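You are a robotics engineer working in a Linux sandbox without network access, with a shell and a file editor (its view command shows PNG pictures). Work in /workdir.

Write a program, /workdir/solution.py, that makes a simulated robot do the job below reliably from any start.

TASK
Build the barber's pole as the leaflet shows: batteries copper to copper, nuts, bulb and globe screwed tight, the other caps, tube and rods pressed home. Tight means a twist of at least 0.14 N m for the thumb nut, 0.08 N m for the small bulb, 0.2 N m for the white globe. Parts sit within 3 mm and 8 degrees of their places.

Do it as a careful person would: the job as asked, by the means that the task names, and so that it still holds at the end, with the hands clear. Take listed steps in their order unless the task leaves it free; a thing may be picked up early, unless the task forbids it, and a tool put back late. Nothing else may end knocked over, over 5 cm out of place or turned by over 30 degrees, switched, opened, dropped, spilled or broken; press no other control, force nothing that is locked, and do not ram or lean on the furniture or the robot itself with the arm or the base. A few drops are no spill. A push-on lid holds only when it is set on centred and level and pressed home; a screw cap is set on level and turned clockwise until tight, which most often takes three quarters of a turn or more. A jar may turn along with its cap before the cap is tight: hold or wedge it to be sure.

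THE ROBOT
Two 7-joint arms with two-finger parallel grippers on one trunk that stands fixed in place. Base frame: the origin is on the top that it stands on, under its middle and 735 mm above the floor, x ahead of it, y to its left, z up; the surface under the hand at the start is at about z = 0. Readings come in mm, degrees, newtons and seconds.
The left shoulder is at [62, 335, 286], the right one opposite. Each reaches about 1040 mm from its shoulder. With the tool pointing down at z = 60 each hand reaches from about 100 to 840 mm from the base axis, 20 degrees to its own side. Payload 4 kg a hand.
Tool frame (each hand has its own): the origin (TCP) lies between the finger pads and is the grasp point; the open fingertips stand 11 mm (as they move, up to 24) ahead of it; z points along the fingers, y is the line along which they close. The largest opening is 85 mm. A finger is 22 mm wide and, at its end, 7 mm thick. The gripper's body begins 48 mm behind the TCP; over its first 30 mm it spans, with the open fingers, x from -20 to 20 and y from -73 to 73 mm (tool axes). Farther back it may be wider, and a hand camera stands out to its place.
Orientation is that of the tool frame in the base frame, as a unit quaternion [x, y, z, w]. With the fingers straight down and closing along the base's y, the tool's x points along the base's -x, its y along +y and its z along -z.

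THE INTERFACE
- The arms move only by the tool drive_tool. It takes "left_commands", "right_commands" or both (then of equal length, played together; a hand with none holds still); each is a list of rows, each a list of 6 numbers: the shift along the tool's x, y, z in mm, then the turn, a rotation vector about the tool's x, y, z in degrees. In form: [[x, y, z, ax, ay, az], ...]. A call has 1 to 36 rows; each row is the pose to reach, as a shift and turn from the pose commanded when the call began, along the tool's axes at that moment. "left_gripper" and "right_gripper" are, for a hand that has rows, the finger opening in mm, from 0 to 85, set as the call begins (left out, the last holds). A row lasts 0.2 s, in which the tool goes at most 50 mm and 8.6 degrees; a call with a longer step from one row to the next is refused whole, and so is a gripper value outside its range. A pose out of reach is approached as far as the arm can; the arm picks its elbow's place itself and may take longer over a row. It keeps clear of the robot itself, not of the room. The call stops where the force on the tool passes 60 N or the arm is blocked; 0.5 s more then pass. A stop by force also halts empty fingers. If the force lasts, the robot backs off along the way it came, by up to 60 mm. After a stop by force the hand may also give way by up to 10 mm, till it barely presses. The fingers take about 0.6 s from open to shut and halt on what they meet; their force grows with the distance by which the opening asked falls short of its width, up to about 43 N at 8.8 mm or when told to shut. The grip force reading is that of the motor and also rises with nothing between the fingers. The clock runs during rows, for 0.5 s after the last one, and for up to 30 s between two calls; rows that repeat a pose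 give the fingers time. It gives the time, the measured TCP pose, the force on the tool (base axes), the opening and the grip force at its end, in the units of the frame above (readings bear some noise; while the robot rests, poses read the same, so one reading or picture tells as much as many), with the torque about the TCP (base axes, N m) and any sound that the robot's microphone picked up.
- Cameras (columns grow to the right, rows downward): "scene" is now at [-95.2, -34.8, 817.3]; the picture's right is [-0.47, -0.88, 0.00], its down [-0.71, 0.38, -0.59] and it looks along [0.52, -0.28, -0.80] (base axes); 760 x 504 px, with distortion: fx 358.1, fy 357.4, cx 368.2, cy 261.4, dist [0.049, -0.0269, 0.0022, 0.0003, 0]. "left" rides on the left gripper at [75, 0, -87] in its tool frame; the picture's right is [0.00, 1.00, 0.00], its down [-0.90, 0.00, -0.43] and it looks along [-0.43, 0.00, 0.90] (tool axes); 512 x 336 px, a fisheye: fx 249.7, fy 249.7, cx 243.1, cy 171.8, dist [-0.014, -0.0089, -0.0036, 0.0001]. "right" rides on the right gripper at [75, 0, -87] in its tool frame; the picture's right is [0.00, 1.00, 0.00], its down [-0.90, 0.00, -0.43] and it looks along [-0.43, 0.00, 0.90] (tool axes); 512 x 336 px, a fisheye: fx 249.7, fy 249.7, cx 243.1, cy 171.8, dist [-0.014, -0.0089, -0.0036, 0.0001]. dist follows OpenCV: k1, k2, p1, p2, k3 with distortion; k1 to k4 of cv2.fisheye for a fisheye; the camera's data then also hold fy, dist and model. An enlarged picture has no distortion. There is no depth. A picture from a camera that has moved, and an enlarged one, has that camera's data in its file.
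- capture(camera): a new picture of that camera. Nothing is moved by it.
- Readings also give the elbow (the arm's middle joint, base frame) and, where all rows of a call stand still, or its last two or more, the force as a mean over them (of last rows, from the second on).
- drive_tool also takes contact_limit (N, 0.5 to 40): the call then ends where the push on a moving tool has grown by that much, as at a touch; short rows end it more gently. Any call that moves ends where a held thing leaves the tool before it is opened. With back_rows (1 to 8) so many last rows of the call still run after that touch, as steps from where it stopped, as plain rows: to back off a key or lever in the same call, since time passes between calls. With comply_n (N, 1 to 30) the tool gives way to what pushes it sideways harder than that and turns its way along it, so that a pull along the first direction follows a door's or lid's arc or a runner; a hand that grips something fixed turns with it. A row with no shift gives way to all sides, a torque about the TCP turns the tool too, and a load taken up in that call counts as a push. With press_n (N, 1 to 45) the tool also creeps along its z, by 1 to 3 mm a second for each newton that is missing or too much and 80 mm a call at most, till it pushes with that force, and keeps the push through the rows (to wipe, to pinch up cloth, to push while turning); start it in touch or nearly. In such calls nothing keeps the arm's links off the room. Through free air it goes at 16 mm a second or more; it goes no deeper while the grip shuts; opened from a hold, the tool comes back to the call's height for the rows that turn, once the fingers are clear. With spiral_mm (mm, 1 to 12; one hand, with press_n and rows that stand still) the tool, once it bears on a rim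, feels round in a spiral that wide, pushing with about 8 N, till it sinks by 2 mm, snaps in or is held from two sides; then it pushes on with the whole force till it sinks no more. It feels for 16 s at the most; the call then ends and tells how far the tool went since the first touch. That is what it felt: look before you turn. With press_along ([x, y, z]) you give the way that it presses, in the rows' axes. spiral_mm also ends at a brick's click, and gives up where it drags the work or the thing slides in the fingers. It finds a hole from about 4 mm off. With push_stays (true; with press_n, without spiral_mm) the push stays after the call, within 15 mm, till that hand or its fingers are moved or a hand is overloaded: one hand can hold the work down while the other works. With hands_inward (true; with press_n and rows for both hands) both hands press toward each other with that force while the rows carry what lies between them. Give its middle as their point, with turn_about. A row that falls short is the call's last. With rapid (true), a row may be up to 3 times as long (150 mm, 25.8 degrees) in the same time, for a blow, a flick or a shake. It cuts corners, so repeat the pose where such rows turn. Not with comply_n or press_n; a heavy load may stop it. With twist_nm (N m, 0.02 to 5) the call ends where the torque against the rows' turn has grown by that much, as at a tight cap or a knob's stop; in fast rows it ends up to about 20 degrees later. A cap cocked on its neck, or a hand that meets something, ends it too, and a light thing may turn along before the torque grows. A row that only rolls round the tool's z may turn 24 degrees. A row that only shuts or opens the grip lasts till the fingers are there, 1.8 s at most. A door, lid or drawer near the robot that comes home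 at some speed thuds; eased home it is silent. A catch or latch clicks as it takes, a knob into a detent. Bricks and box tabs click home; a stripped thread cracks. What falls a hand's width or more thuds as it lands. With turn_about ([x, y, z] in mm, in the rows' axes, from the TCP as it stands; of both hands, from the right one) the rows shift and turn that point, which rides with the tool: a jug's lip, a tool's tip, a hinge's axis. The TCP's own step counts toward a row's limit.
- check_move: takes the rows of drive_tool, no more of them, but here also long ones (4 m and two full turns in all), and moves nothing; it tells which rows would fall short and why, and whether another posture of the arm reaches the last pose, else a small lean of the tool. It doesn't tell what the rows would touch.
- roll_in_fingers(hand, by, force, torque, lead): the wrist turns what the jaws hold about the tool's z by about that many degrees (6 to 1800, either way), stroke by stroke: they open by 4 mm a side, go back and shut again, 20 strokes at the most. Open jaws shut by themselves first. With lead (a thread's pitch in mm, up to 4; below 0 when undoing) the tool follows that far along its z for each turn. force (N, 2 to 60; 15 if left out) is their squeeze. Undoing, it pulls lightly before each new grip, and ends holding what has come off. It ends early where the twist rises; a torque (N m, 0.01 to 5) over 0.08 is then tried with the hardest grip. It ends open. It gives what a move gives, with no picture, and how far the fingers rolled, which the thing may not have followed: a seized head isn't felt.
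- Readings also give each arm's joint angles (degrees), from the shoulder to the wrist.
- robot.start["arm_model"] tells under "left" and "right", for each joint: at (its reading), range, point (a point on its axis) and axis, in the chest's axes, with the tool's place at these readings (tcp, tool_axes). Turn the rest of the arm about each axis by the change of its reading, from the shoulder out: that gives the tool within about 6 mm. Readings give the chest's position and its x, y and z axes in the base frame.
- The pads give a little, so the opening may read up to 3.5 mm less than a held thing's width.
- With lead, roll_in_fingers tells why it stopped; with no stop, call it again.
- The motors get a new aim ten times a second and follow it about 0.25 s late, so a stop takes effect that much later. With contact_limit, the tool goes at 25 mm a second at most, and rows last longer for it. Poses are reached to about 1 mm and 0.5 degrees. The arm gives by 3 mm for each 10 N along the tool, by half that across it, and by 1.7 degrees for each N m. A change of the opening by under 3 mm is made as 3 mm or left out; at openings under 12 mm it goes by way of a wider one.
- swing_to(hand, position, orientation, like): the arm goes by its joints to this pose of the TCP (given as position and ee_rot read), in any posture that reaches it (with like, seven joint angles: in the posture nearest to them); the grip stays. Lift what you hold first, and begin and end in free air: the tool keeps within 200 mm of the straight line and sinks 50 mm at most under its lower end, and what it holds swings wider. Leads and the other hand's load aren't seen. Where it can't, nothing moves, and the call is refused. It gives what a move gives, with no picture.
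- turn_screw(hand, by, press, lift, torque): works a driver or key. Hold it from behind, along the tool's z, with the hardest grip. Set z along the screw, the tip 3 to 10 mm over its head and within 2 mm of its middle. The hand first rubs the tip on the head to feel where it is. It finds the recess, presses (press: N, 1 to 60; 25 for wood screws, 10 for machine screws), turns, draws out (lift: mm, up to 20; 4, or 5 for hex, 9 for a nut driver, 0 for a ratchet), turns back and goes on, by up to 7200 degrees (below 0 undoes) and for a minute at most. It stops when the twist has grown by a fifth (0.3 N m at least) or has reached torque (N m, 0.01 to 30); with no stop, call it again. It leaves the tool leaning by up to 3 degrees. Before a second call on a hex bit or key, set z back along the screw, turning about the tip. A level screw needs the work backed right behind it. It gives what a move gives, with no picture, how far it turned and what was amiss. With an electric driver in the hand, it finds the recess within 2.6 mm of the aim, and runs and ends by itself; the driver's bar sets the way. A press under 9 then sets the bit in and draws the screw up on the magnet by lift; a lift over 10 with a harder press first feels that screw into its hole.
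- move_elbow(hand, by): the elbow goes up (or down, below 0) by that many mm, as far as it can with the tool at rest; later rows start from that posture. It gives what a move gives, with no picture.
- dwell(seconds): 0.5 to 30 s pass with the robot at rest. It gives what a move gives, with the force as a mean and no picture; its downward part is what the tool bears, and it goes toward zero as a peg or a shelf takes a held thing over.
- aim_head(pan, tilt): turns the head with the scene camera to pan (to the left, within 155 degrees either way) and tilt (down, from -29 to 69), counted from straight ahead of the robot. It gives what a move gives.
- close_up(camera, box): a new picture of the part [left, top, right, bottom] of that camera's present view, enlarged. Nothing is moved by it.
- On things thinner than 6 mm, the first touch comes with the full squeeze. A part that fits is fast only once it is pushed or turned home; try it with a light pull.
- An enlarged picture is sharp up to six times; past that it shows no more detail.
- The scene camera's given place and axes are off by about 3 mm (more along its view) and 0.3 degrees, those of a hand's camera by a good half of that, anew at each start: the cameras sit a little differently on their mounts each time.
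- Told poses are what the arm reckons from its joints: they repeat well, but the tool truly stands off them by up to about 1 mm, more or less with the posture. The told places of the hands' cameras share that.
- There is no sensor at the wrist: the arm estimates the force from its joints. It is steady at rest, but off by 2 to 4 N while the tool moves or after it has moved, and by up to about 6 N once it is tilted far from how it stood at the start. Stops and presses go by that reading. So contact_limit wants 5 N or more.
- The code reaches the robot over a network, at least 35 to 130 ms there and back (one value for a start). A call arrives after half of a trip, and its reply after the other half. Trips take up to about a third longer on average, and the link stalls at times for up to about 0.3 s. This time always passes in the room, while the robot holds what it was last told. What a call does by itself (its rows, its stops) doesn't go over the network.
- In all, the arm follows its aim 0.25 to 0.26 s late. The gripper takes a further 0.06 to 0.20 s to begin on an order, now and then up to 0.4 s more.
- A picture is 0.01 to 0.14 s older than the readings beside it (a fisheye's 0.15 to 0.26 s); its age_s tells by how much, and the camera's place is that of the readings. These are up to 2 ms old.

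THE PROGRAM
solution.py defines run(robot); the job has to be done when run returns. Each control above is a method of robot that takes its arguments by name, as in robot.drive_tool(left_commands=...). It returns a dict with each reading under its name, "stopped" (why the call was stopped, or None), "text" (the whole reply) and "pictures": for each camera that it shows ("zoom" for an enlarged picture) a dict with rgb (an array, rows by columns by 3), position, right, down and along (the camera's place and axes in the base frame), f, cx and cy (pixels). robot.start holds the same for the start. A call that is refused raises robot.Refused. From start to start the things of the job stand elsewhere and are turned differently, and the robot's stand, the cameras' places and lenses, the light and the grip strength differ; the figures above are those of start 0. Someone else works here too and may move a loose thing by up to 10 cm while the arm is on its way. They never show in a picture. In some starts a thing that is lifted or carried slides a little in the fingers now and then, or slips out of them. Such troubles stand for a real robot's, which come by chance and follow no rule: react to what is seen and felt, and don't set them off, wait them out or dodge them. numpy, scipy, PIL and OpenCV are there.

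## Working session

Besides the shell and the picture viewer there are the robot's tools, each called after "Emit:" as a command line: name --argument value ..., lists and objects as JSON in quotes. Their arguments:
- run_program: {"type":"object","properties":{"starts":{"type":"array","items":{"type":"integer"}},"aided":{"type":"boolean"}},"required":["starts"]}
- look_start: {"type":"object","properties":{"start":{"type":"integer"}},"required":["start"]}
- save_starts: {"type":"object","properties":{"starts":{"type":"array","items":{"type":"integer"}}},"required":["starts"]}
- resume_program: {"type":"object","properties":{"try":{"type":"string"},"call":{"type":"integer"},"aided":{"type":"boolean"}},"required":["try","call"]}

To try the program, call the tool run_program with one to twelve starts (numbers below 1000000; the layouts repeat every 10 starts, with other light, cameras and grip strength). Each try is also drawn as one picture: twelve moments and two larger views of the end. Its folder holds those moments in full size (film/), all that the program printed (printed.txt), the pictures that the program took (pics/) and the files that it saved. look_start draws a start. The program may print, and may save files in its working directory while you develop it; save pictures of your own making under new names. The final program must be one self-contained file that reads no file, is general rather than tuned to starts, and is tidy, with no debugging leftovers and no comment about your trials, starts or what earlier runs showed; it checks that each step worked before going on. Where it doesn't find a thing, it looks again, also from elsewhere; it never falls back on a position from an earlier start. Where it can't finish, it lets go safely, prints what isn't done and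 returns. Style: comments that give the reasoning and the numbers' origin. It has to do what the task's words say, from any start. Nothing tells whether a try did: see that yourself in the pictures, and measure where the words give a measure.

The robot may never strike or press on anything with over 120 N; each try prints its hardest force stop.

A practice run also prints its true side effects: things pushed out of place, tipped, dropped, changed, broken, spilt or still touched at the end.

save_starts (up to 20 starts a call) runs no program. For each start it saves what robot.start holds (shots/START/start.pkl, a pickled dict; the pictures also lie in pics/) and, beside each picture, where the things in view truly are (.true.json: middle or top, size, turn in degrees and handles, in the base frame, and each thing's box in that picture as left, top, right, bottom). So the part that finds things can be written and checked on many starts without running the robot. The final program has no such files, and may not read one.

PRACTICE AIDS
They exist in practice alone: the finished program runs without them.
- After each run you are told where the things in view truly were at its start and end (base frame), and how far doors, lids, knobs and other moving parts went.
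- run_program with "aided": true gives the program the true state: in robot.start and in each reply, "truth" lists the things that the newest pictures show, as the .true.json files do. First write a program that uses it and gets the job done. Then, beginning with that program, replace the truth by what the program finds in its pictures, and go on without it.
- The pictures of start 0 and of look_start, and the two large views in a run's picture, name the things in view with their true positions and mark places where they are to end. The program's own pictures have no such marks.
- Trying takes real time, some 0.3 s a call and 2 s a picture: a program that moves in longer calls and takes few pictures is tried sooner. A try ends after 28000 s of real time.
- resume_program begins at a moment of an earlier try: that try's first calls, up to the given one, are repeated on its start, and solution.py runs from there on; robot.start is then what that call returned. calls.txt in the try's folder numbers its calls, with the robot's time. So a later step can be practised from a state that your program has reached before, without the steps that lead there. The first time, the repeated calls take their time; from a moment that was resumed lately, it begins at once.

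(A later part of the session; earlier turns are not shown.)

```bash
cd /workdir; cat src/e_vision.py src/f_eyes.py
```

```text
# ----------------------------------------------------------------------------- seeing

# Colours as ranges of: brightness, red over green, blue over green.  All are logarithms,
# counted from the table's wood in the same picture, which takes out exposure and tint.
COLOURS = {
    "wood": ((-0.45, 0.35), (-0.08, 0.10), (-0.14, 0.10)),
    "dark": ((-9.0, -0.25), (-0.50, -0.05), (0.15, 0.75)),
    "hole": ((-9.0, -0.25), (-9.0, 9.0), (-9.0, 9.0)),
    "white": ((0.12, 9.0), (-0.45, -0.10), (0.13, 0.70)),
    "grey": ((-0.9, 9.0), (-0.55, -0.07), (0.13, 0.80)),
    "steel": ((-0.8, 9.0), (-0.40, 0.0), (0.09, 0.60)),
    "glass": ((-0.5, 0.4), (-0.30, 0.03), (0.02, 0.50)),
    "red": ((-9.0, 0.30), (0.18, 9.0), (0.15, 9.0)),
    "blue": ((-9.0, 0.35), (-9.0, -0.28), (0.55, 9.0)),
    "copper": ((-1.2, 0.55), (0.13, 1.0), (-1.2, 0.10)),
    "brass": ((-0.9, 9.0), (-0.30, 0.22), (-9.0, -0.13)),
    "yellow": ((0.15, 9.0), (-0.35, -0.09), (-0.45, 0.13)),
    "gleam": ((0.2, 9.0), (-0.35, -0.08), (-0.45, 0.27)),
}


def sample(image, uv):
    uv = np.asarray(uv, np.float32)
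    flat = uv.reshape(-1, uv.shape[-2], 2)
    values = cv2.remap(image, flat[..., 0], flat[..., 1], cv2.INTER_LINEAR, borderMode=cv2.BORDER_REPLICATE)
    return values.reshape(uv.shape[:-1] + image.shape[2:])


class View:
    """An enlarged picture, and where it was taken from."""

    def __init__(self, picture, tool, mount, opening):
        self.camera = tool @ mount
        self.focal, self.centre = picture["f"], np.array([picture["cx"], picture["cy"]])
        self.size = np.array(picture["rgb"].shape[1::-1])
        self.tool, self.opening = tool, opening
        self.rgb = picture["rgb"]
        rgb = cv2.GaussianBlur(picture["rgb"].astype(np.float32), (0, 0), 0.8)
        logs = np.log(rgb + 4)
        tones = np.dstack([logs[..., 1], logs[..., 0] - logs[..., 1], logs[..., 2] - logs[..., 1]])
        wood = tones[(abs(tones[..., 1] - 0.26) < 0.13) & (abs(tones[..., 2] + 0.44) < 0.16) & (logs[..., 1] > 4.2)]
        # With no table in the picture, take the wood as it usually comes out.
        self.tones = tones - (np.median(wood, axis=0) if len(wood) > 8000 else np.float32([4.95, 0.25, -0.41]))
        self.shades = np.log(rgb + 40)      # even grain in light and dark places
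        around = cv2.GaussianBlur(rgb, (0, 0), 6) + 40      # a logarithm would push edges to their dark side
        self.slopes = [cv2.Sobel(rgb, -1, *order, ksize=3) / 8 / around for order in ((1, 0), (0, 1))]

    @property
    def eye(self):
        return self.camera[:3, 3]

    def project(self, points, camera=None):
        local = carry(inv(self.camera if camera is None else camera), points)
        return self.centre + self.focal * local[..., :2] / np.maximum(local[..., 2:], 1)

    def holds(self, uv):
        return np.all((uv > 3) & (uv < self.size - 4), axis=-1)

    def pixel(self, point):
        """The size of a pixel at this point."""
        return carry(inv(self.camera), point)[2] / self.focal

    def fingers(self, frame):
        """The two fingers as blocks in the given frame: 22 mm wide, and thick toward their roots."""
        tool = inv(frame) @ self.tool
        return [Block((-12, self.opening / 2 + 0.6, -60), (12, self.opening / 2 + 16, tip_reach(self.opening) + 1),
                      tool @ turn(z=side)) for side in (0, 180)]

    def is_colour(self, names, uv):
        """How surely these pixels have one of the named colours (0 to 1)."""
        tones = sample(self.tones, uv)
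        inside = [np.minimum(tones - low, high - tones).min(axis=-1)
                  for low, high in (np.float32(COLOURS[name]).T for name in names.split())]
        return np.clip(np.max(inside, axis=0) / 0.08 + 0.5, 0, 1)

    def scan(self, points, directions, reach):
        """Looks across each expected edge, in half pixels up to reach to either side.  Gives the
        points' pixels, the directions across, the steps, and how steep and how clear an edge is there."""
        uv = self.project(points)
        along = self.project(points + 0.1 * directions) - uv
        along /= np.linalg.norm(along, axis=1)[:, None] + 1e-9
        across = along[:, ::-1] * [1, -1]
        steps = np.arange(-math.ceil(reach) - 0.5, math.ceil(reach) + 0.6, 0.5)
        line = uv[:, None] + across[:, None] * steps[:, None]
        gx, gy = (sample(slope, line) for slope in self.slopes)
        steep, askew = (np.linalg.norm(gx * d[:, None, :1] + gy * d[:, None, 1:], axis=2)
                        for d in np.float32([across, along]))
        edge = np.maximum(steep - 1.5 * askew, 0) * self.holds(line)
        edge[:, [0, -1]] = 0
        edge[:, 1:-1] *= (steep[:, 1:-1] >= steep[:, :-2]) & (steep[:, 1:-1] > steep[:, 2:])
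        return uv, across, steps, steep, edge ** 2 / (edge ** 2 + FAINT ** 2)

    def trace(self, points, directions, reach):
        """The nearest clear edge to each expected one: its pixel, the direction across it, and
        how clear it is (0 to 1)."""
        uv, across, steps, steep, clear = self.scan(points, directions, reach)
        best = np.argmax((clear * steep ** 0.25 * np.exp(-(steps / reach) ** 2))[:, 1:-1], axis=1) + 1
        row = np.arange(len(uv))
        a, b, c = (steep[row, best + k] for k in (-1, 0, 1))
        offset = steps[best] + 0.25 * np.clip((a - c) / np.minimum(a - 2 * b + c, -1e-9), -1, 1)
        return uv + across * offset[:, None], across, clear[row, best]


FAINT = 0.012       # change of shade per pixel at which an edge counts half: twice the grain


def moving(x=0.0, y=0.0, z=0.0, ax=0.0, ay=0.0, az=0.0):
    return shift(x, y, z) @ turn(ax, ay, az)


def misses(view, points, traced, camera=None):
    """How many pixels the points lie off their traced edges, weighted by how clear those are."""
    uv, across, clear = traced
    return np.sum((view.project(points, camera) - uv) * across, axis=1) * clear


def consensus(evidence, gains):
    """The motion, each of its shares from -1 to 1, that brings most points onto edges.  evidence
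    has a row of cells for each point; gains tell by how many cells a full share moves the point.
    The range is halved again and again, and the most promising boxes are kept."""
    rows, middle = np.arange(len(evidence)), evidence.shape[1] // 2
    corners = np.array(list(itertools.product((-1, 1), repeat=gains.shape[1])), np.float32)
    boxes, half, slack = np.zeros_like(corners[:1]), 1.0, 1
    while slack:
        half /= 2
        boxes = (boxes[:, None] + half * corners).reshape(-1, gains.shape[1])
        slack = int(half * np.median(abs(gains).sum(axis=1)))
        cells = np.clip(boxes @ np.float32(gains.T) + middle + 0.5, 0, 2 * middle).astype(int)
        promise = cv2.dilate(evidence, np.ones((1, 2 * slack + 1), np.uint8))[rows, cells].sum(axis=1)
        boxes = boxes[np.argsort(-promise)[:2400 // len(corners)]]
    return boxes[0]


def fit(view, bodies, pose, frame=None, screens=(), **free):
    """Moves the bodies from pose till their edges lie on the picture's.  free tells how far they
    may go along and about each axis of the frame (their own, if none is given), as in x=2, az=5.
    Returns the pose and the share of the edges that the picture bears out."""
    frame = pose if frame is None else frame
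    inward, limits = inv(frame) @ pose, np.array(list(free.values()), float)

    def moved(shares):
        return frame @ moving(**dict(zip(free, shares * limits))) @ inward

    def edges(at):
        points, directions = seen_edges(bodies, carry(inv(at), view.eye), max(4 * pixel, 0.8),
                                        list(screens) + view.fingers(at))
        return points, directions @ at[:3, :3].T

    pixel = view.pixel(carry(pose, bodies[0].middle))
    blur = max(0.8, 0.25 / pixel)       # in pixels: the shapes are right to about 0.25 mm
    points, directions = edges(pose)
    uv = view.project(carry(pose, points))
    if view.holds(uv).sum() < 12:
        return pose, 0.0
    flows = np.array([(view.project(carry(moved(step), points)) - view.project(carry(moved(-step), points))) / 2
                      for step in np.eye(len(free))])
    _, across, _, _, clear = view.scan(carry(pose, points), directions, np.linalg.norm(flows, axis=2).sum(axis=0).max() + 3)
    evidence = np.minimum(cv2.GaussianBlur(np.float32(clear), (0, 1), 2 * blur) * 5 * blur, 1)
    shares = consensus(evidence, 2 * (flows * across).sum(axis=2).T)

    points, directions = edges(moved(shares))
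    if len(points) < 12:
        return pose, 0.0
    for span in (2.5 * blur, 2 * blur):
        traced = view.trace(carry(moved(shares), points), directions, span)
        shares = least_squares(lambda s: np.r_[misses(view, carry(moved(s), points), traced), 0.3 * (s - shares) * limits],
                               np.float64(shares), loss="soft_l1", f_scale=0.6 * blur, max_nfev=5).x
    uv = view.project(carry(moved(shares), points))
    found, _, clear = view.trace(carry(moved(shares), points), directions, 2.5 * blur)
    borne = np.sum(clear * np.exp(-0.5 * (np.linalg.norm(found - uv, axis=1) / (1.3 * blur)) ** 2))
    return moved(shares), float(borne / max(view.holds(uv).sum(), 0.7 * len(points)))


def colour_match(view, part, pose):
    """How well the worst of the part's coloured patches shows at this pose (0 to 1)."""
    return min((float(view.is_colour(name, view.project(carry(pose, points))).mean())
                for name, points in part.patches), default=1.0)


def rough_places(view, part, centre, radius, count, rest):
    """Likely poses of a standing part near centre, best first.  The picture is laid flat at the
    height of the part's outline, and the outline and its colours are slid over it."""
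    level = part.level + rest
    cell = max(view.pixel([*centre, level]), radius / 200, 0.5)
    rim = math.ceil((part.radius + 14) / cell)       # room for the patches of wood round it
    ticks = np.arange(-math.ceil(radius / cell) - rim, math.ceil(radius / cell) + rim + 1) * cell
    x, y = np.meshgrid(centre[0] + ticks, centre[1] + ticks)
    uv = view.project(np.dstack([x, y, np.full_like(x, level)]))
    inside = view.holds(uv)
    flat = sample(cv2.GaussianBlur(view.shades, (0, 0), 0.4 * cell / view.pixel([*centre, level])), uv)
    gx, gy = (cv2.Sobel(flat, -1, *order, ksize=3) / 8 for order in ((1, 0), (0, 1)))
    # Twice the edges' angle, so that light-to-dark and dark-to-light count alike.
    weight = cv2.erode(np.float32(inside), None) / ((gx * gx + gy * gy).sum(axis=2) + (1.5 * FAINT) ** 2)
    layers = {name: view.is_colour(name, uv) * inside for name, _ in part.patches}
    layers.update(cos=(gx * gx - gy * gy).sum(axis=2) * weight, sin=2 * (gx * gy).sum(axis=2) * weight)
    layers = {name: cv2.GaussianBlur(np.float32(layer), (0, 0), 0.7) for name, layer in layers.items()}

    def gather(name, points, weights):
        kernel = np.zeros((2 * rim + 1, 2 * rim + 1), np.float32)
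        cells = np.round(points[:, :2] / cell).astype(int) + rim
        np.add.at(kernel, (cells[:, 1], cells[:, 0]), weights / len(points))
        return cv2.matchTemplate(layers[name], kernel, cv2.TM_CCORR)

    points, directions = part.outline
    yaws = [0] if part.round else np.arange(0, part.period, 6)
    scores = []
    for yaw in yaws:
        angle = 2 * (np.arctan2(directions[:, 1], directions[:, 0]) + math.radians(yaw + 90))
        turned = carry(turn(z=yaw), points)
        score = gather("cos", turned, np.cos(angle)) + gather("sin", turned, np.sin(angle))
        for name, patch in part.patches:
            score = score * (0.2 + 0.8 * gather(name, carry(turn(z=yaw), patch), 1))
        scores.append(score)
    best, places = np.max(scores, axis=0), []
    for _ in range(count):
        row, column = np.unravel_index(np.argmax(best), best.shape)
        if best[row, column] < 0.08:
            break
        yaw = yaws[np.argmax([score[row, column] for score in scores])]
        places.append(upright(x[0, column + rim], y[row + rim, 0], rest, yaw))
        cv2.circle(best, (int(column), int(row)), int(max(0.6 * part.radius, 8) / cell), 0, -1)
    return places


def best_yaw(view, part, pose):
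    """Turns a round part till what stands on it lies on edges in the picture."""
    pixel = view.pixel(pose[:3, 3])
    points, directions = seen_edges(part.bodies[1:], np.array([0, 0, view.eye[2] - pose[2, 3]]), 3)
    tries = [pose @ turn(z=yaw) for yaw in np.arange(0, part.period, 1.5)]
    return max(tries, key=lambda T: view.trace(carry(T, points), directions @ T[:3, :3].T, 1 / pixel)[2].sum())


def search(view, part, centre, radius, rest, count=4):
    """Where the part may stand, rest over the table and within radius of centre: (score from 0 to 1, pose), best first."""
    found = []
    for pose in rough_places(view, part, centre, radius, count, rest):
        if part.round:
            pose, score = fit(view, part.bodies[:1], pose, x=2.5, y=2.5)
        if part.round and part.period:
            pose = best_yaw(view, part, pose)
        if part.period:
            pose, score = fit(view, part.bodies, pose, x=2 if part.round else 4, y=2 if part.round else 4, az=3 if part.round else 7)
        found.append((score * (0.25 + 0.75 * colour_match(view, part, pose)), pose))
    return sorted(found, key=lambda entry: -entry[0])


def fit_mount(views, bodies, pose):
    """Where the camera truly sits on the hand, and where the bodies stand, from views all round.
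    A view is good to 0.2 mm sideways, 0.5 mm in depth and 0.07 degrees, and the camera sits
    within about 1.3 mm and 0.17 degrees of its place on each axis."""
    def unpack(values):
        return CAMERA @ moving(*values[:6]), pose @ upright(*values[6:8], 0, values[8])

    def residuals(values):
        mount, placed = unpack(values)
        offs = [inv(placed) @ tool @ mount @ local for tool, local in seen]
        return np.r_[np.ravel([[*T[:3, 3] / (0.2, 0.2, 0.5), yaw_of(T) / 0.07] for T in offs]), values[:3] / 1.3, values[3:6] / 0.17]

    values = np.zeros(9)
    for reach in (6, 1.5):
        (mount, placed), seen = unpack(values), []
        for view in views:
            view.camera = view.tool @ mount
            found, score = fit(view, bodies, placed, x=reach, y=reach, z=reach, az=reach / 3)
            if score > 0.3:
                seen.append((view.tool, inv(view.camera) @ found))
        if len(seen) < 0.7 * len(views):
            raise Trouble("the foot does not show well enough to measure the camera by")
        values = least_squares(residuals, values, loss="soft_l1", f_scale=2).x
        log(' mount fit', len(seen), 'rms %.2f' % np.sqrt(np.mean(residuals(values) ** 2)))
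    return unpack(values)

class Eyes:
    """The right hand's camera."""

    def __init__(self, arm):
        self.arm = arm
        self.lens = arm.robot.start["pictures"]["right"]
        self.mount = CAMERA     # its pose in the tool's frame
        self.offsets = []

    def picture(self, point, half):
        """An enlargement that shows half mm to either side of the point."""
        x, y, z = carry(inv(self.arm.pose @ CAMERA), point)
        # The fisheye's pixels go by the angle from its axis; its distortion is too small to matter here.
        aside = math.hypot(x, y) + 1e-9
        u, v = np.array([self.lens["cx"], self.lens["cy"]]) + self.lens["f"] * math.atan2(aside, z) / aside * np.array([x, y])
        w = max(self.lens["f"] * math.atan2(half, math.hypot(aside, z)), 30)
        rows, columns = self.lens["rgb"].shape[:2]
        u, v = np.clip(u, w / 2, columns - w / 2), np.clip(v, w / 2, rows - w / 2)
        box = [max(u - w, 0), max(v - w, 0), min(u + w, columns - 1), min(v + w, rows - 1)]
        picture = self.arm.robot.close_up(camera="right", box=[int(round(edge)) for edge in box])["pictures"]["zoom"]
        return View(picture, self.tool_at(picture), self.mount, self.arm.opening)

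    def tool_at(self, picture):
        """The tool's pose at a picture.  The camera's told axes have a digit more than the tool's,
        but stand off them by a fixed turn in the base frame, which no error of its mount can stand
        for: the mean over all pictures takes that out."""
        tool = self.arm.pose
        axes = np.c_[picture["right"], picture["down"], picture["along"]] @ CAMERA[:3, :3].T
        self.offsets.append(Rotation.from_matrix(axes @ tool[:3, :3].T).as_rotvec(degrees=True))
        tool[:3, :3] = turn(*(self.offsets[-1] - np.mean(self.offsets, axis=0)))[:3, :3] @ tool[:3, :3]
        return tool
```

```bash
cd /workdir; cat src/g_room.py src/h_find.py
```

```text
# ----------------------------------------------------------------------------- keeping clear

class Thing:
    """One part of the kit and where it is; part tells how it lies.  In the hand, held is its pose
    in the tool's frame, and seen is that pose as the camera had it when the part was taken."""

    def __init__(self, part, pose):
        self.kind, self.part, self.pose = part, part, pose
        self.seated = self.built = False        # let go in its place; found right there
        self.astray = self.fallen = False       # it has to be looked for; it has been on its side
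        self.flipped = False                    # it is upside down, though it does not look so
        self.held = self.seen = None
        self.homes = [pose]                     # the racks and seats that it may drop back into

    def __str__(self):
        return "the " + self.part.name


# The robot's own column and the feet of its arms, measured in pictures.
OWN_BODY = np.vstack([body.surface(14) for body in (
    post(56, 0, 60), Block((-95, -33, 60), (73, 33, 110)), post(19, 0, 600).moved(shift(-5, 0, 100) @ turn(y=-7)),
    post(60, 0, 300, *SHOULDER[:2]), post(60, 0, 300, SHOULDER[0], -SHOULDER[1]))])


def hand_boxes(opening, free=0.0):
    """The hand in the tool's frame, as pairs of corners, measured in pictures of it.  What lies
    between the fingers counts as hand, but for the width that is left free."""
    half, tip = opening / 2, tip_reach(opening)
    fingers = [((-11, free / 2, -50), (11, half + 13, tip)), ((-17, free / 2, -50), (17, half + 36, tip - 35))]
    return fingers + [((x0, -y1, z0), (x1, -y0, z1)) for (x0, y0, z0), (x1, y1, z1) in fingers] + [
        ((-20, -half / 2 - 54, -110), (20, half / 2 + 54, -30)),                # the fingers' links
        ((-54, -44, -330), (44, 44, -70)),                                      # body and wrist
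        ((40, -20, -125), (102, 20, -72)), ((40, -48, -190), (88, 48, -115))]   # camera


def clearance(poses, boxes, points):
    """The least gap between the points and the boxes of a tool that takes these poses, up to 40 mm."""
    least = 40.0
    for pose in poses:
        x, y, z = np.float32(carry(inv(pose), points).T)
        for (x0, y0, z0), (x1, y1, z1) in boxes:
            near = (z < z1 + least) & (z > z0 - least) & (x < x1 + least) & (x > x0 - least)
            if near.any():
                beyond = [np.maximum(np.maximum(low - v[near], v[near] - high), 0)
                          for v, low, high in ((x, x0, x1), (y, y0, y1), (z, z0, z1))]
                least = min(least, math.sqrt(sum(b * b for b in beyond).min()))
    return least


def forearm_gap(pose, points):
    along, off = forearm(pose), points - carry(pose, [0, 0, -WRIST_BACK])
    return np.linalg.norm(off - np.outer(np.clip(off @ along, -314, 0), along), axis=1).min() - 50


def at_height(pose, z):
    """The tool moved along its own axis to this height."""
    return pose @ shift(z=(z - pose[2, 3]) / pose[2, 2])


def backed(pose, z):
    return at_height(pose, max(z, pose[2, 3]))


class Lost(Trouble):
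    """The part has left the fingers."""


class Mover:
    """Takes the hand, and what it carries, about the table."""

    def __init__(self, robot):
        self.arm = Arm(robot)
        self.left = LeftArm(self.arm)
        self.things = []
        self.fixed = OWN_BODY       # points on all that stays where it is

    def built(self, part=None):
        return [thing for thing in self.things if thing.built and part in (None, thing.part)]

    @property
    def carried(self):
        return next((thing for thing in self.things if thing.held is not None), None)

    def obstacles(self, *but):
        return np.vstack([self.fixed] + [carry(thing.pose, thing.part.cloud) for thing in self.things
                                       if thing.held is None and thing not in but])

    def gap(self, poses, opening, points):
        """The clearance of the hand and of what it carries."""
        least, thing = clearance(poses, hand_boxes(opening), points), self.carried
        if thing:
            least = min(least, clearance([pose @ thing.held for pose in poses], [thing.part.box], points))
        return least

    def after(self, stopped):
        """Keeps track of what is carried."""
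        thing = self.carried
        if thing:
            thing.pose = self.arm.pose @ thing.held
            if self.arm.opening < HOLDS[thing.part].width - 5 or "left the tool" in (stopped or ""):
                thing.held, thing.astray, thing.fallen = None, True, True
                raise Lost(f"{thing} slipped out of the fingers")
        return stopped

    def move(self, *goals, **options):
        """Goes through the goals, and once more to the last if the arm has ended beside it."""
        for way in (goals, goals[-1:]):
            stopped = self.after(self.arm.go(*way, **options))
            if stopped and "contact_limit" not in options:
                raise Trouble("the arm was stopped: " + stopped)
            if stopped or np.linalg.norm((goals[-1] - self.arm.pose)[:3, 3]) < 4:
                return stopped
            log('SHORT', (self.arm.pose - goals[-1])[:3, 3].round(1), snd(self.arm))
        raise Trouble("the arm fell short of its goal")

    def raised(self, pose, z):
        """The pose at another height.  An empty hand goes there along its fingers, a part straight up."""
        return shift(z=z - pose[2, 3]) @ pose if self.carried else at_height(pose, z)

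    def route(self, corners, goal, opening, points, dearest):
        """Cuts the level way through the corners into stretches, and raises each till it has 16 mm
        to everything (less near its ends, if those have less).  Returns what it costs by length and
        height, and its poses; nothing, if it costs more than dearest."""
        stations, bends, lowest = corners[:1], [], corners[0][2, 3]
        for corner in corners[1:]:
            stations = stations + line(stations[-1], corner, 40)
            bends.append(len(stations) - 1)
        first, last = (self.gap([pose], opening, points) - 0.5 for pose in (self.arm.aim, goal))
        heights, cost = [], 0.0
        for here, there in zip(stations, stations[1:]):
            enough = min(16, max(first, 10) + apart(here, stations[0]) / 4, max(last, 3) + apart(there, stations[-1]) / 4)
            for z in lowest + np.r_[0:60:8, 64:400:15]:
                price = (apart(here, there) + 1) * (z - lowest + 100)
                if cost + price > dearest:
                    return None
                stretch = line(self.raised(here, z), self.raised(there, z), 14)
                if reachable(stretch[-1], 0) and self.gap(stretch, opening, points) >= enough:
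                    break
            else:
                return None
            heights.append(z)
            cost += price
        if self.carried:        # one hill only
            heights = np.minimum(np.maximum.accumulate(heights), np.maximum.accumulate(heights[::-1])[::-1])
        else:
            heights = [max(heights)] * len(heights)
        return cost, [self.raised(station, z) for k, (station, before, beyond)
                      in enumerate(zip(stations, [None, *heights], [*heights, None])) if before != beyond or k in bends
                      for z in dict.fromkeys((before, beyond)) if z is not None]

    def travel(self, goal, grip=None):
        """Up, across, and in.  A part is carried low, and round what is tall rather
        than over it, and slowly, so that it neither falls nor rolls far if it slips."""
        self.arm.lift_elbow()
        start, points, thing = self.arm.aim, self.obstacles(), self.carried
        opening = max(self.arm.opening, grip or 0)
        lowest = tip_reach(opening) + 50
        if thing:
            lowest = 12 + max(pose[2, 3] - carry(pose @ thing.held, thing.part.cloud)[:, 2].min() for pose in (start, goal))
        if not thing or apart(start, goal) < 30:
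            lowest = max(lowest, min(start[2, 3], goal[2, 3]))
        first, last = self.raised(start, lowest), self.raised(goal, lowest)
        best = self.route([first, last], goal, opening, points, math.inf)
        if not best or thing and max(pose[2, 3] for pose in best[1]) > max(start[2, 3], goal[2, 3]) + 40:
            for end, azimuth in itertools.product((last, first), range(0, 360, 45)):
                beside = shift(*carry(turn(z=azimuth), [110, 0, 0])) @ end
                if reachable(beside):
                    best = self.route([first, beside, last], goal, opening, points, best[0] if best else math.inf) or best
        if not best:
            raise Trouble("the hand finds no free way")
        way = best[1]
        if way[0][2, 3] < start[2, 3] and not thing:
            way[0] = start      # an empty hand comes down on a slope
        if way[0][2, 3] > start[2, 3] + 5 and grip:
            self.move(way.pop(0))
        log('  travel', int(start[2, 3]), [int(T[2, 3]) for T in way], int(goal[2, 3]))
        self.move(*way, goal, step=24 if thing else 45, grip=grip, settle=True)
        jl(self.arm)


# ----------------------------------------------------------------------------- finding things

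def nearest(pose, part, yaw):
    """Of the poses in which the part looks as it does in this one, that nearest to the yaw."""
    return pose @ turn(z=yaw - yaw_of(pose) - wrap(yaw - yaw_of(pose), part.period)) if part.period else pose


class Finder(Mover):
    """Finds the parts with the right hand's camera."""

    # Two arcs round the shoulder (radius, bearing, the tool's lean) cover all that the arm reaches
    # of the table: from 540 mm up, a picture shows 270 mm to either side.
    SURVEY = [(560, bearing, 25.5) for bearing in (-20, 5, 30, 55, 80)] + [(325, bearing, 12) for bearing in (80, 45, 10)]

    def __init__(self, robot):
        super().__init__(robot)
        self.eyes = Eyes(self.arm)
        self.spots = []             # places that are sure to be on the table

    def survey_pose(self, radius, azimuth, lean):
        return camera_at(np.r_[SHOULDER[:2], 0] + carry(turn(z=azimuth), [radius, 0, 540]), azimuth + 180, lean)

    def survey(self, turned):
        views = []
        for radius, azimuth, lean in self.SURVEY:
            self.travel(self.survey_pose(radius, azimuth + turned, lean), grip=85)
            views.append(self.eyes.picture(carry(self.arm.pose @ CAMERA, [0, 0, 500]), 266))
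        return views

    def standing(self, part, pose):
        """The known things that would be in the way of this part."""
        return [thing for thing in self.things if apart(pose, thing.pose) < 0.75 * (part.radius + thing.part.radius)]

    def sightings(self, views, guesses):
        """(score, part, pose) for pairs of a part and the height that it stands at, best first.
        What a second picture bears out counts for more."""
        found = []
        for part, rest in guesses:
            seen = [(score, pose, view) for view in views for score, pose in
                    search(view, part, view.eye[:2], 0.6 * (view.eye[2] - part.level - rest) + 10, rest, KIT[part.kind] + 2)]
            for score, pose, view in seen:
                second = max((s for s, other, where in seen if where is not view and apart(pose, other) < 7), default=0)
                found.append((score + 0.4 * second, part, pose))
        return sorted((entry for entry in found if entry[0] > 0.3), key=lambda entry: -entry[0])

    def take_stock(self):
        """Finds the whole kit, in up to three rounds from different places."""
        wanted = [part for part, count in KIT.items() for _ in range(count)]
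        for turned in (0, 12, -7):
            for score, part, pose in self.sightings(self.survey(turned), {(part, part.rest) for part in wanted}):
                if part in wanted and not self.standing(part, pose):
                    wanted.remove(part)
                    self.things.append(Thing(part, pose))
                    log('stock %.2f' % score, part.name, pose[:2, 3].round(), round(yaw_of(pose)))
            if not wanted:
                return
        raise Trouble("not found: " + ", ".join(part.name for part in wanted))

    def map_table(self, foot):
        """The racks stay where their parts were found.  The kit is laid out along the table, all
        between its parts is table, and the leaflet leans on an easel behind the cover and the batteries."""
        places = np.float32([thing.pose[:2, 3] for thing in self.things])
        x, y = np.linalg.svd(places - places.mean(axis=0))[2][0]
        table = upright(*foot.pose[:2, 3], 0, math.degrees(math.atan2(y, x)) + 180 * (y > 0))
        front = min([-130] + [(inv(table) @ thing.pose)[1, 3] - thing.part.radius - 25
                              for thing in self.things if thing.part in (COVER, BATTERY)])
        easel = [(x, front - back, z) for x in range(45, 600, 20) for back in range(0, 160, 10) for z in range(int(1.6 * back), -1, -20)
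                 if x < 50 or z > 1.6 * back - 20]
        self.fixed = np.vstack([OWN_BODY, carry(table, easel)] + [carry(thing.pose, thing.part.rack) for thing in self.things])
        hull = cv2.convexHull(places)
        self.spots = [spot for spot in carry(table, [(x, y, 0) for x in range(-450, 451, 30) for y in range(-240, 241, 30)])
                      if cv2.pointPolygonTest(hull, spot[:2].tolist(), True) > 25]

    def hover(self, point, distance, yaw, slant=0.0):
        """Takes the camera over the point, at about this distance and yaw: straight over it, or
        drawn back by that share of the distance."""
        grip = 50 if self.arm.opening < 30 and not self.carried else None       # shut fingers block the view
        points = self.obstacles()
        options = sorted(itertools.product(range(0, 240, 30), (0, 12, -12, 25), range(-180, 180, 15)),
                         key=lambda option: option[0] + 2 * abs(option[1]) + abs(option[2]) * (0.5 + 3 * slant))
        for higher, lean, turned in options:
            pose = camera_at(point + carry(turn(z=yaw + turned), [-slant, 0, 1]) * (distance + higher), yaw + turned, lean)
            if reachable(pose) and self.gap([pose], grip or self.arm.opening, points) > 20:
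                return self.travel(pose, grip=grip)
        raise Trouble("the camera cannot get over a place")

    def screens(self, frame, *but):
        """The bodies of what is built or carried, in the given frame.  The tube hides nothing."""
        return [body.moved(inv(frame) @ thing.pose) for thing in self.things
                if (thing.built or thing.held is not None) and thing.part is not TUBE and thing not in but
                for body in thing.part.bodies]

    def locate(self, thing, yaw):
        """Measures a thing that stands within 18 mm of where it was."""
        part, point = thing.part, carry(thing.pose, [0, 0, thing.part.level])
        self.hover(point, 175 + part.radius, yaw)
        found = search(self.eyes.picture(point, part.radius + 22), part, point[:2], 18, thing.pose[2, 3])
        log(' close look', part.name, [(round(s, 2), T[:2, 3].round(1).tolist(), round(yaw_of(T), 1)) for s, T in found[:2]])
        if not found or found[0][0] < 0.35:
            raise Trouble(f"{thing} is not where it was")
        thing.pose = nearest(found[0][1], part, yaw_of(thing.pose))

    def floors(self, point, beyond):
        """The heights of the table, and of the flat tops that come this near to the point."""
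        return [0.0] + [thing.pose[2, 3] + thing.part.level for thing in self.things
                        if thing.part in (FOOT, COVER, PLATE) and not thing.astray
                        and np.linalg.norm(thing.pose[:2, 3] - point[:2]) < thing.part.radius + beyond]

    def guesses(self, thing, point, beyond):
        """How and how high a thing that has gone astray may rest near the point."""
        lies = [part for part in TOPPLED if part.kind is thing.kind and part.tilt < 180]
        return list(itertools.product([thing.kind] + lies, self.floors(point, beyond))) + [
            (thing.kind, home[2, 3]) for home in thing.homes if home[2, 3] and np.linalg.norm(home[:2, 3] - point[:2]) < 25]

    def places(self, thing):
        """Where to look for a thing: where it was, then round there, then all over the table."""
        tried, was = [thing.pose], thing.pose[:3, 3]
        yield was
        for turned in (None, 0, 12):
            if turned is None:
                point = np.r_[was[:2], max(self.floors(was, 0)) / 2]
                self.hover(point, 400, tilt_and_yaw(self.arm.aim)[1])
                seen = self.sightings([self.eyes.picture(point, 210)], self.guesses(thing, was, 120))
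            else:
                seen = self.sightings(self.survey(turned), self.guesses(thing, was, -math.inf))
            log(' seen', [(round(s, 2), p.tilt, *np.int32(T[:3, 3]).tolist()) for s, p, T in seen[:6]])
            enough = len(tried) + 3
            for _, part, pose in seen:
                if len(tried) < enough and self.may_be(thing, part, pose) and all(apart(pose, T) > 18 for T in tried):
                    tried.append(pose)
                    yield pose[:3, 3]

    def others_at(self, thing, part, pose):
        """The other things that are known to stand just there."""
        middle = carry(pose, [0, 0, part.level])
        return [other for other in self.things if other is not thing and other.part.radius < 35
                and apart(pose, other.pose) < other.part.radius + 3 and abs(carry(other.pose, [0, 0, other.part.level])[2] - middle[2]) < 40]

    def may_be(self, thing, part, pose):
        """Whether the place is free, or else has a thing that may have been taken for this one:
        from afar, a nut and the finial look much alike."""
        return all(not thing.fallen and {thing.kind, other.kind} == {NUT, FINIAL} and not other.built
                   for other in self.others_at(thing, part, pose))

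    def examine(self, thing, point):
        """Looks for the thing near the point from above, and then from one side, which tells how
        high it lies and how it slopes.  Returns the best account as (score, part, pose)."""
        guesses = self.guesses(thing, point, 15)
        self.hover(np.r_[point[:2], max(part.level + rest for part, rest in guesses)], 175 + thing.kind.radius, tilt_and_yaw(self.arm.aim)[1])
        eye = (self.arm.pose @ CAMERA)[2, 3]
        above = self.eyes.picture(np.r_[point[:2], 0], max((part.radius + 28) * eye / (eye - part.level - rest) for part, rest in guesses))
        found = sorted(((score, part, pose) for part, rest in guesses for score, pose in search(above, part, point[:2], 25, rest, 2)
                        if score > 0.2 and self.may_be(thing, part, pose)), key=lambda entry: -entry[0])[:4]
        log(' above', '#%d' % self.arm.robot.n, [(round(s, 2), p.tilt, *np.int32(T[:3, 3]).tolist(), round(yaw_of(T))) for s, p, T in found])
        if not found:
            return 0.0, None, None
        _, part, pose = found[0]
        across = [tilt_and_yaw(self.arm.aim)[1]] if part.round else [yaw_of(pose) + side for side in (-90, 90)]
        middle = carry(pose, [0, 0, part.level])
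        self.hover(middle, 150 + part.radius, min(across, key=lambda yaw: abs(wrist_roll(upright(*middle, yaw) @ DOWN))), slant=0.5)
        aside, accounts = self.eyes.picture(middle, part.radius + 25), []
        for first, part, pose in found:
            free = {"z": 36, "ay": 24} if part.tilt and part.radius > 60 else {"z": 12, "y": 1.5}
            pose, second = fit(aside, part.bodies, pose, screens=self.screens(pose, thing), **free)
            accounts.append((first + second, part, pose))
        log(' aside', [(round(s, 2), p.tilt, *T[:3, 3].round(1).tolist(), round(math.degrees(math.asin(T[2, 0])))) for s, p, T in accounts], tru(self.arm, rep.name, pose))
        return max(accounts, key=lambda entry: entry[0])

    def find(self, thing):
        """Finds a thing that has been moved or has fallen, however it lies."""
        for point in self.places(thing):
            try:
                score, part, pose = self.examine(thing, point)
            except Trouble:         # out of the camera's reach
                continue
            if score > 0.8:
                for other in self.others_at(thing, part, pose):
                    other.pose = thing.pose
                # Where both ends look alike: the foot stays near where it came down.
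                x, y, _ = (pose - thing.pose)[:3, 3]
                heading = math.degrees(math.atan2(y, x)) if part.tilt and not thing.part.tilt else yaw_of(thing.pose)
                thing.part, thing.pose = part, nearest(pose, part, heading)
                return
        raise Trouble(f"{thing} is nowhere to be seen")

    def calibrate(self, foot):
        """The camera sits some 2 mm and 0.2 degrees off its place on the hand, and the fits are
        tighter than that.  Looks from all round the foot show the error, two heights tell a shift
        from a tilt, and with the camera instead of the tool over the foot a turn shows too."""
        ahead = bearing(foot.pose @ DOWN) + 170
        try:
            self.locate(foot, ahead - 120)
        except Trouble:
            self.find(foot)
        middle, points, views = carry(foot.pose, [0, 0, FLOOR_Z]), self.obstacles(), []
        for yaw, height, aside in ((-120, 120, 75), (-120, 120, 0), (-120, 240, 0), (-40, 120, 75), (0, 120, 0),
                                   (0, 240, 0), (40, 120, 75), (120, 120, 75), (120, 120, 0), (120, 240, 0)):
            pose = upright(*middle, ahead + yaw) @ shift(aside, 0, height) @ DOWN
            while self.gap([pose], self.arm.opening, points) < 20:
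                pose = shift(z=15) @ pose
            self.travel(pose)
            views.append(self.eyes.picture(middle, 110))
        self.eyes.mount, foot.pose = fit_mount(views, FOOT.bodies, foot.pose)
        log('mount', (inv(CAMERA)@self.eyes.mount)[:3, 3].round(2), rotvec(inv(CAMERA)@self.eyes.mount).round(2), foot.pose[:2, 3].round(2), round(yaw_of(foot.pose), 2))

    def base_of(self, seat):
        """The largest part of the work that shows from over the seat."""
        return (self.built(seat.support) if seat.support is COVER else self.built(PLATE) or self.built(COVER) or self.built(FOOT))[0]

    def sight(self, seat, yaw):
        """Measures the work from straight over the seat, as each step may nudge it: first the whole
        of it by its largest part, then the seat by its own marks.  Returns the seat's pose."""
        support, base = self.built(seat.support)[0], self.base_of(seat)
        top = max(thing.pose[2, 3] + thing.part.height for thing in self.built())
        for attempt in range(3):
            point = carry(support.pose @ seat.place, [0, 0, seat.rim])
            self.hover(point, max(190, top + 130 - point[2]) + 40 * attempt, yaw + 30 * attempt)
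            eye, middle = (self.arm.pose @ CAMERA)[2, 3], carry(base.pose, [0, 0, base.part.level])
            view = self.eyes.picture(middle, max(base.part.radius + 12, 0.36 * (eye - middle[2]) * (seat.part is PLATE)))
            pose, score = fit(view, base.part.bodies, base.pose, screens=self.screens(base.pose, base), x=5, y=5, az=4)
            log(' sight %.2f' % score, (pose - base.pose)[:2, 3].round(1), '%.1f' % wrap(yaw_of(pose) - yaw_of(base.pose)))
            if score < 0.2:
                pose = self.find_work(base, yaw)
            change = pose @ inv(base.pose)
            for thing in self.built():
                thing.pose = change @ thing.pose
            if score < 0.2:
                continue
            if not seat.marks:
                return support.pose @ seat.place
            screens = [] if seat.part is PLATE else self.screens(support.pose, support)
            at = support.pose @ seat.place
            pose, score = fit(view, seat.marks, support.pose, frame=at, screens=screens, x=3, y=3,
                              **({"az": 3} if seat.part in (COVER, PLATE) else {}))
            log(' marks %.2f' % score, (pose @ seat.place - at)[:2, 3].round(1), '%.1f' % wrap(yaw_of(pose) - yaw_of(at)))
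            if score > 0.25:
                return pose @ seat.place
        raise Trouble(f"the place of the {seat.part.name} does not show")

    def find_work(self, base, yaw):
        """The pose of the work's largest part, if someone has pushed the work aside."""
        point = carry(base.pose, [0, 0, base.part.level])
        self.hover(point, 400, yaw)
        found = search(self.eyes.picture(point, 200), base.part, point[:2], 130, base.pose[2, 3])
        log(' find work', [(round(s, 2), T[:2, 3].round(1).tolist(), round(yaw_of(T), 1)) for s, T in found[:2]])
        return nearest(found[0][1], base.part, yaw_of(base.pose)) if found and found[0][0] > 0.2 else base.pose
```

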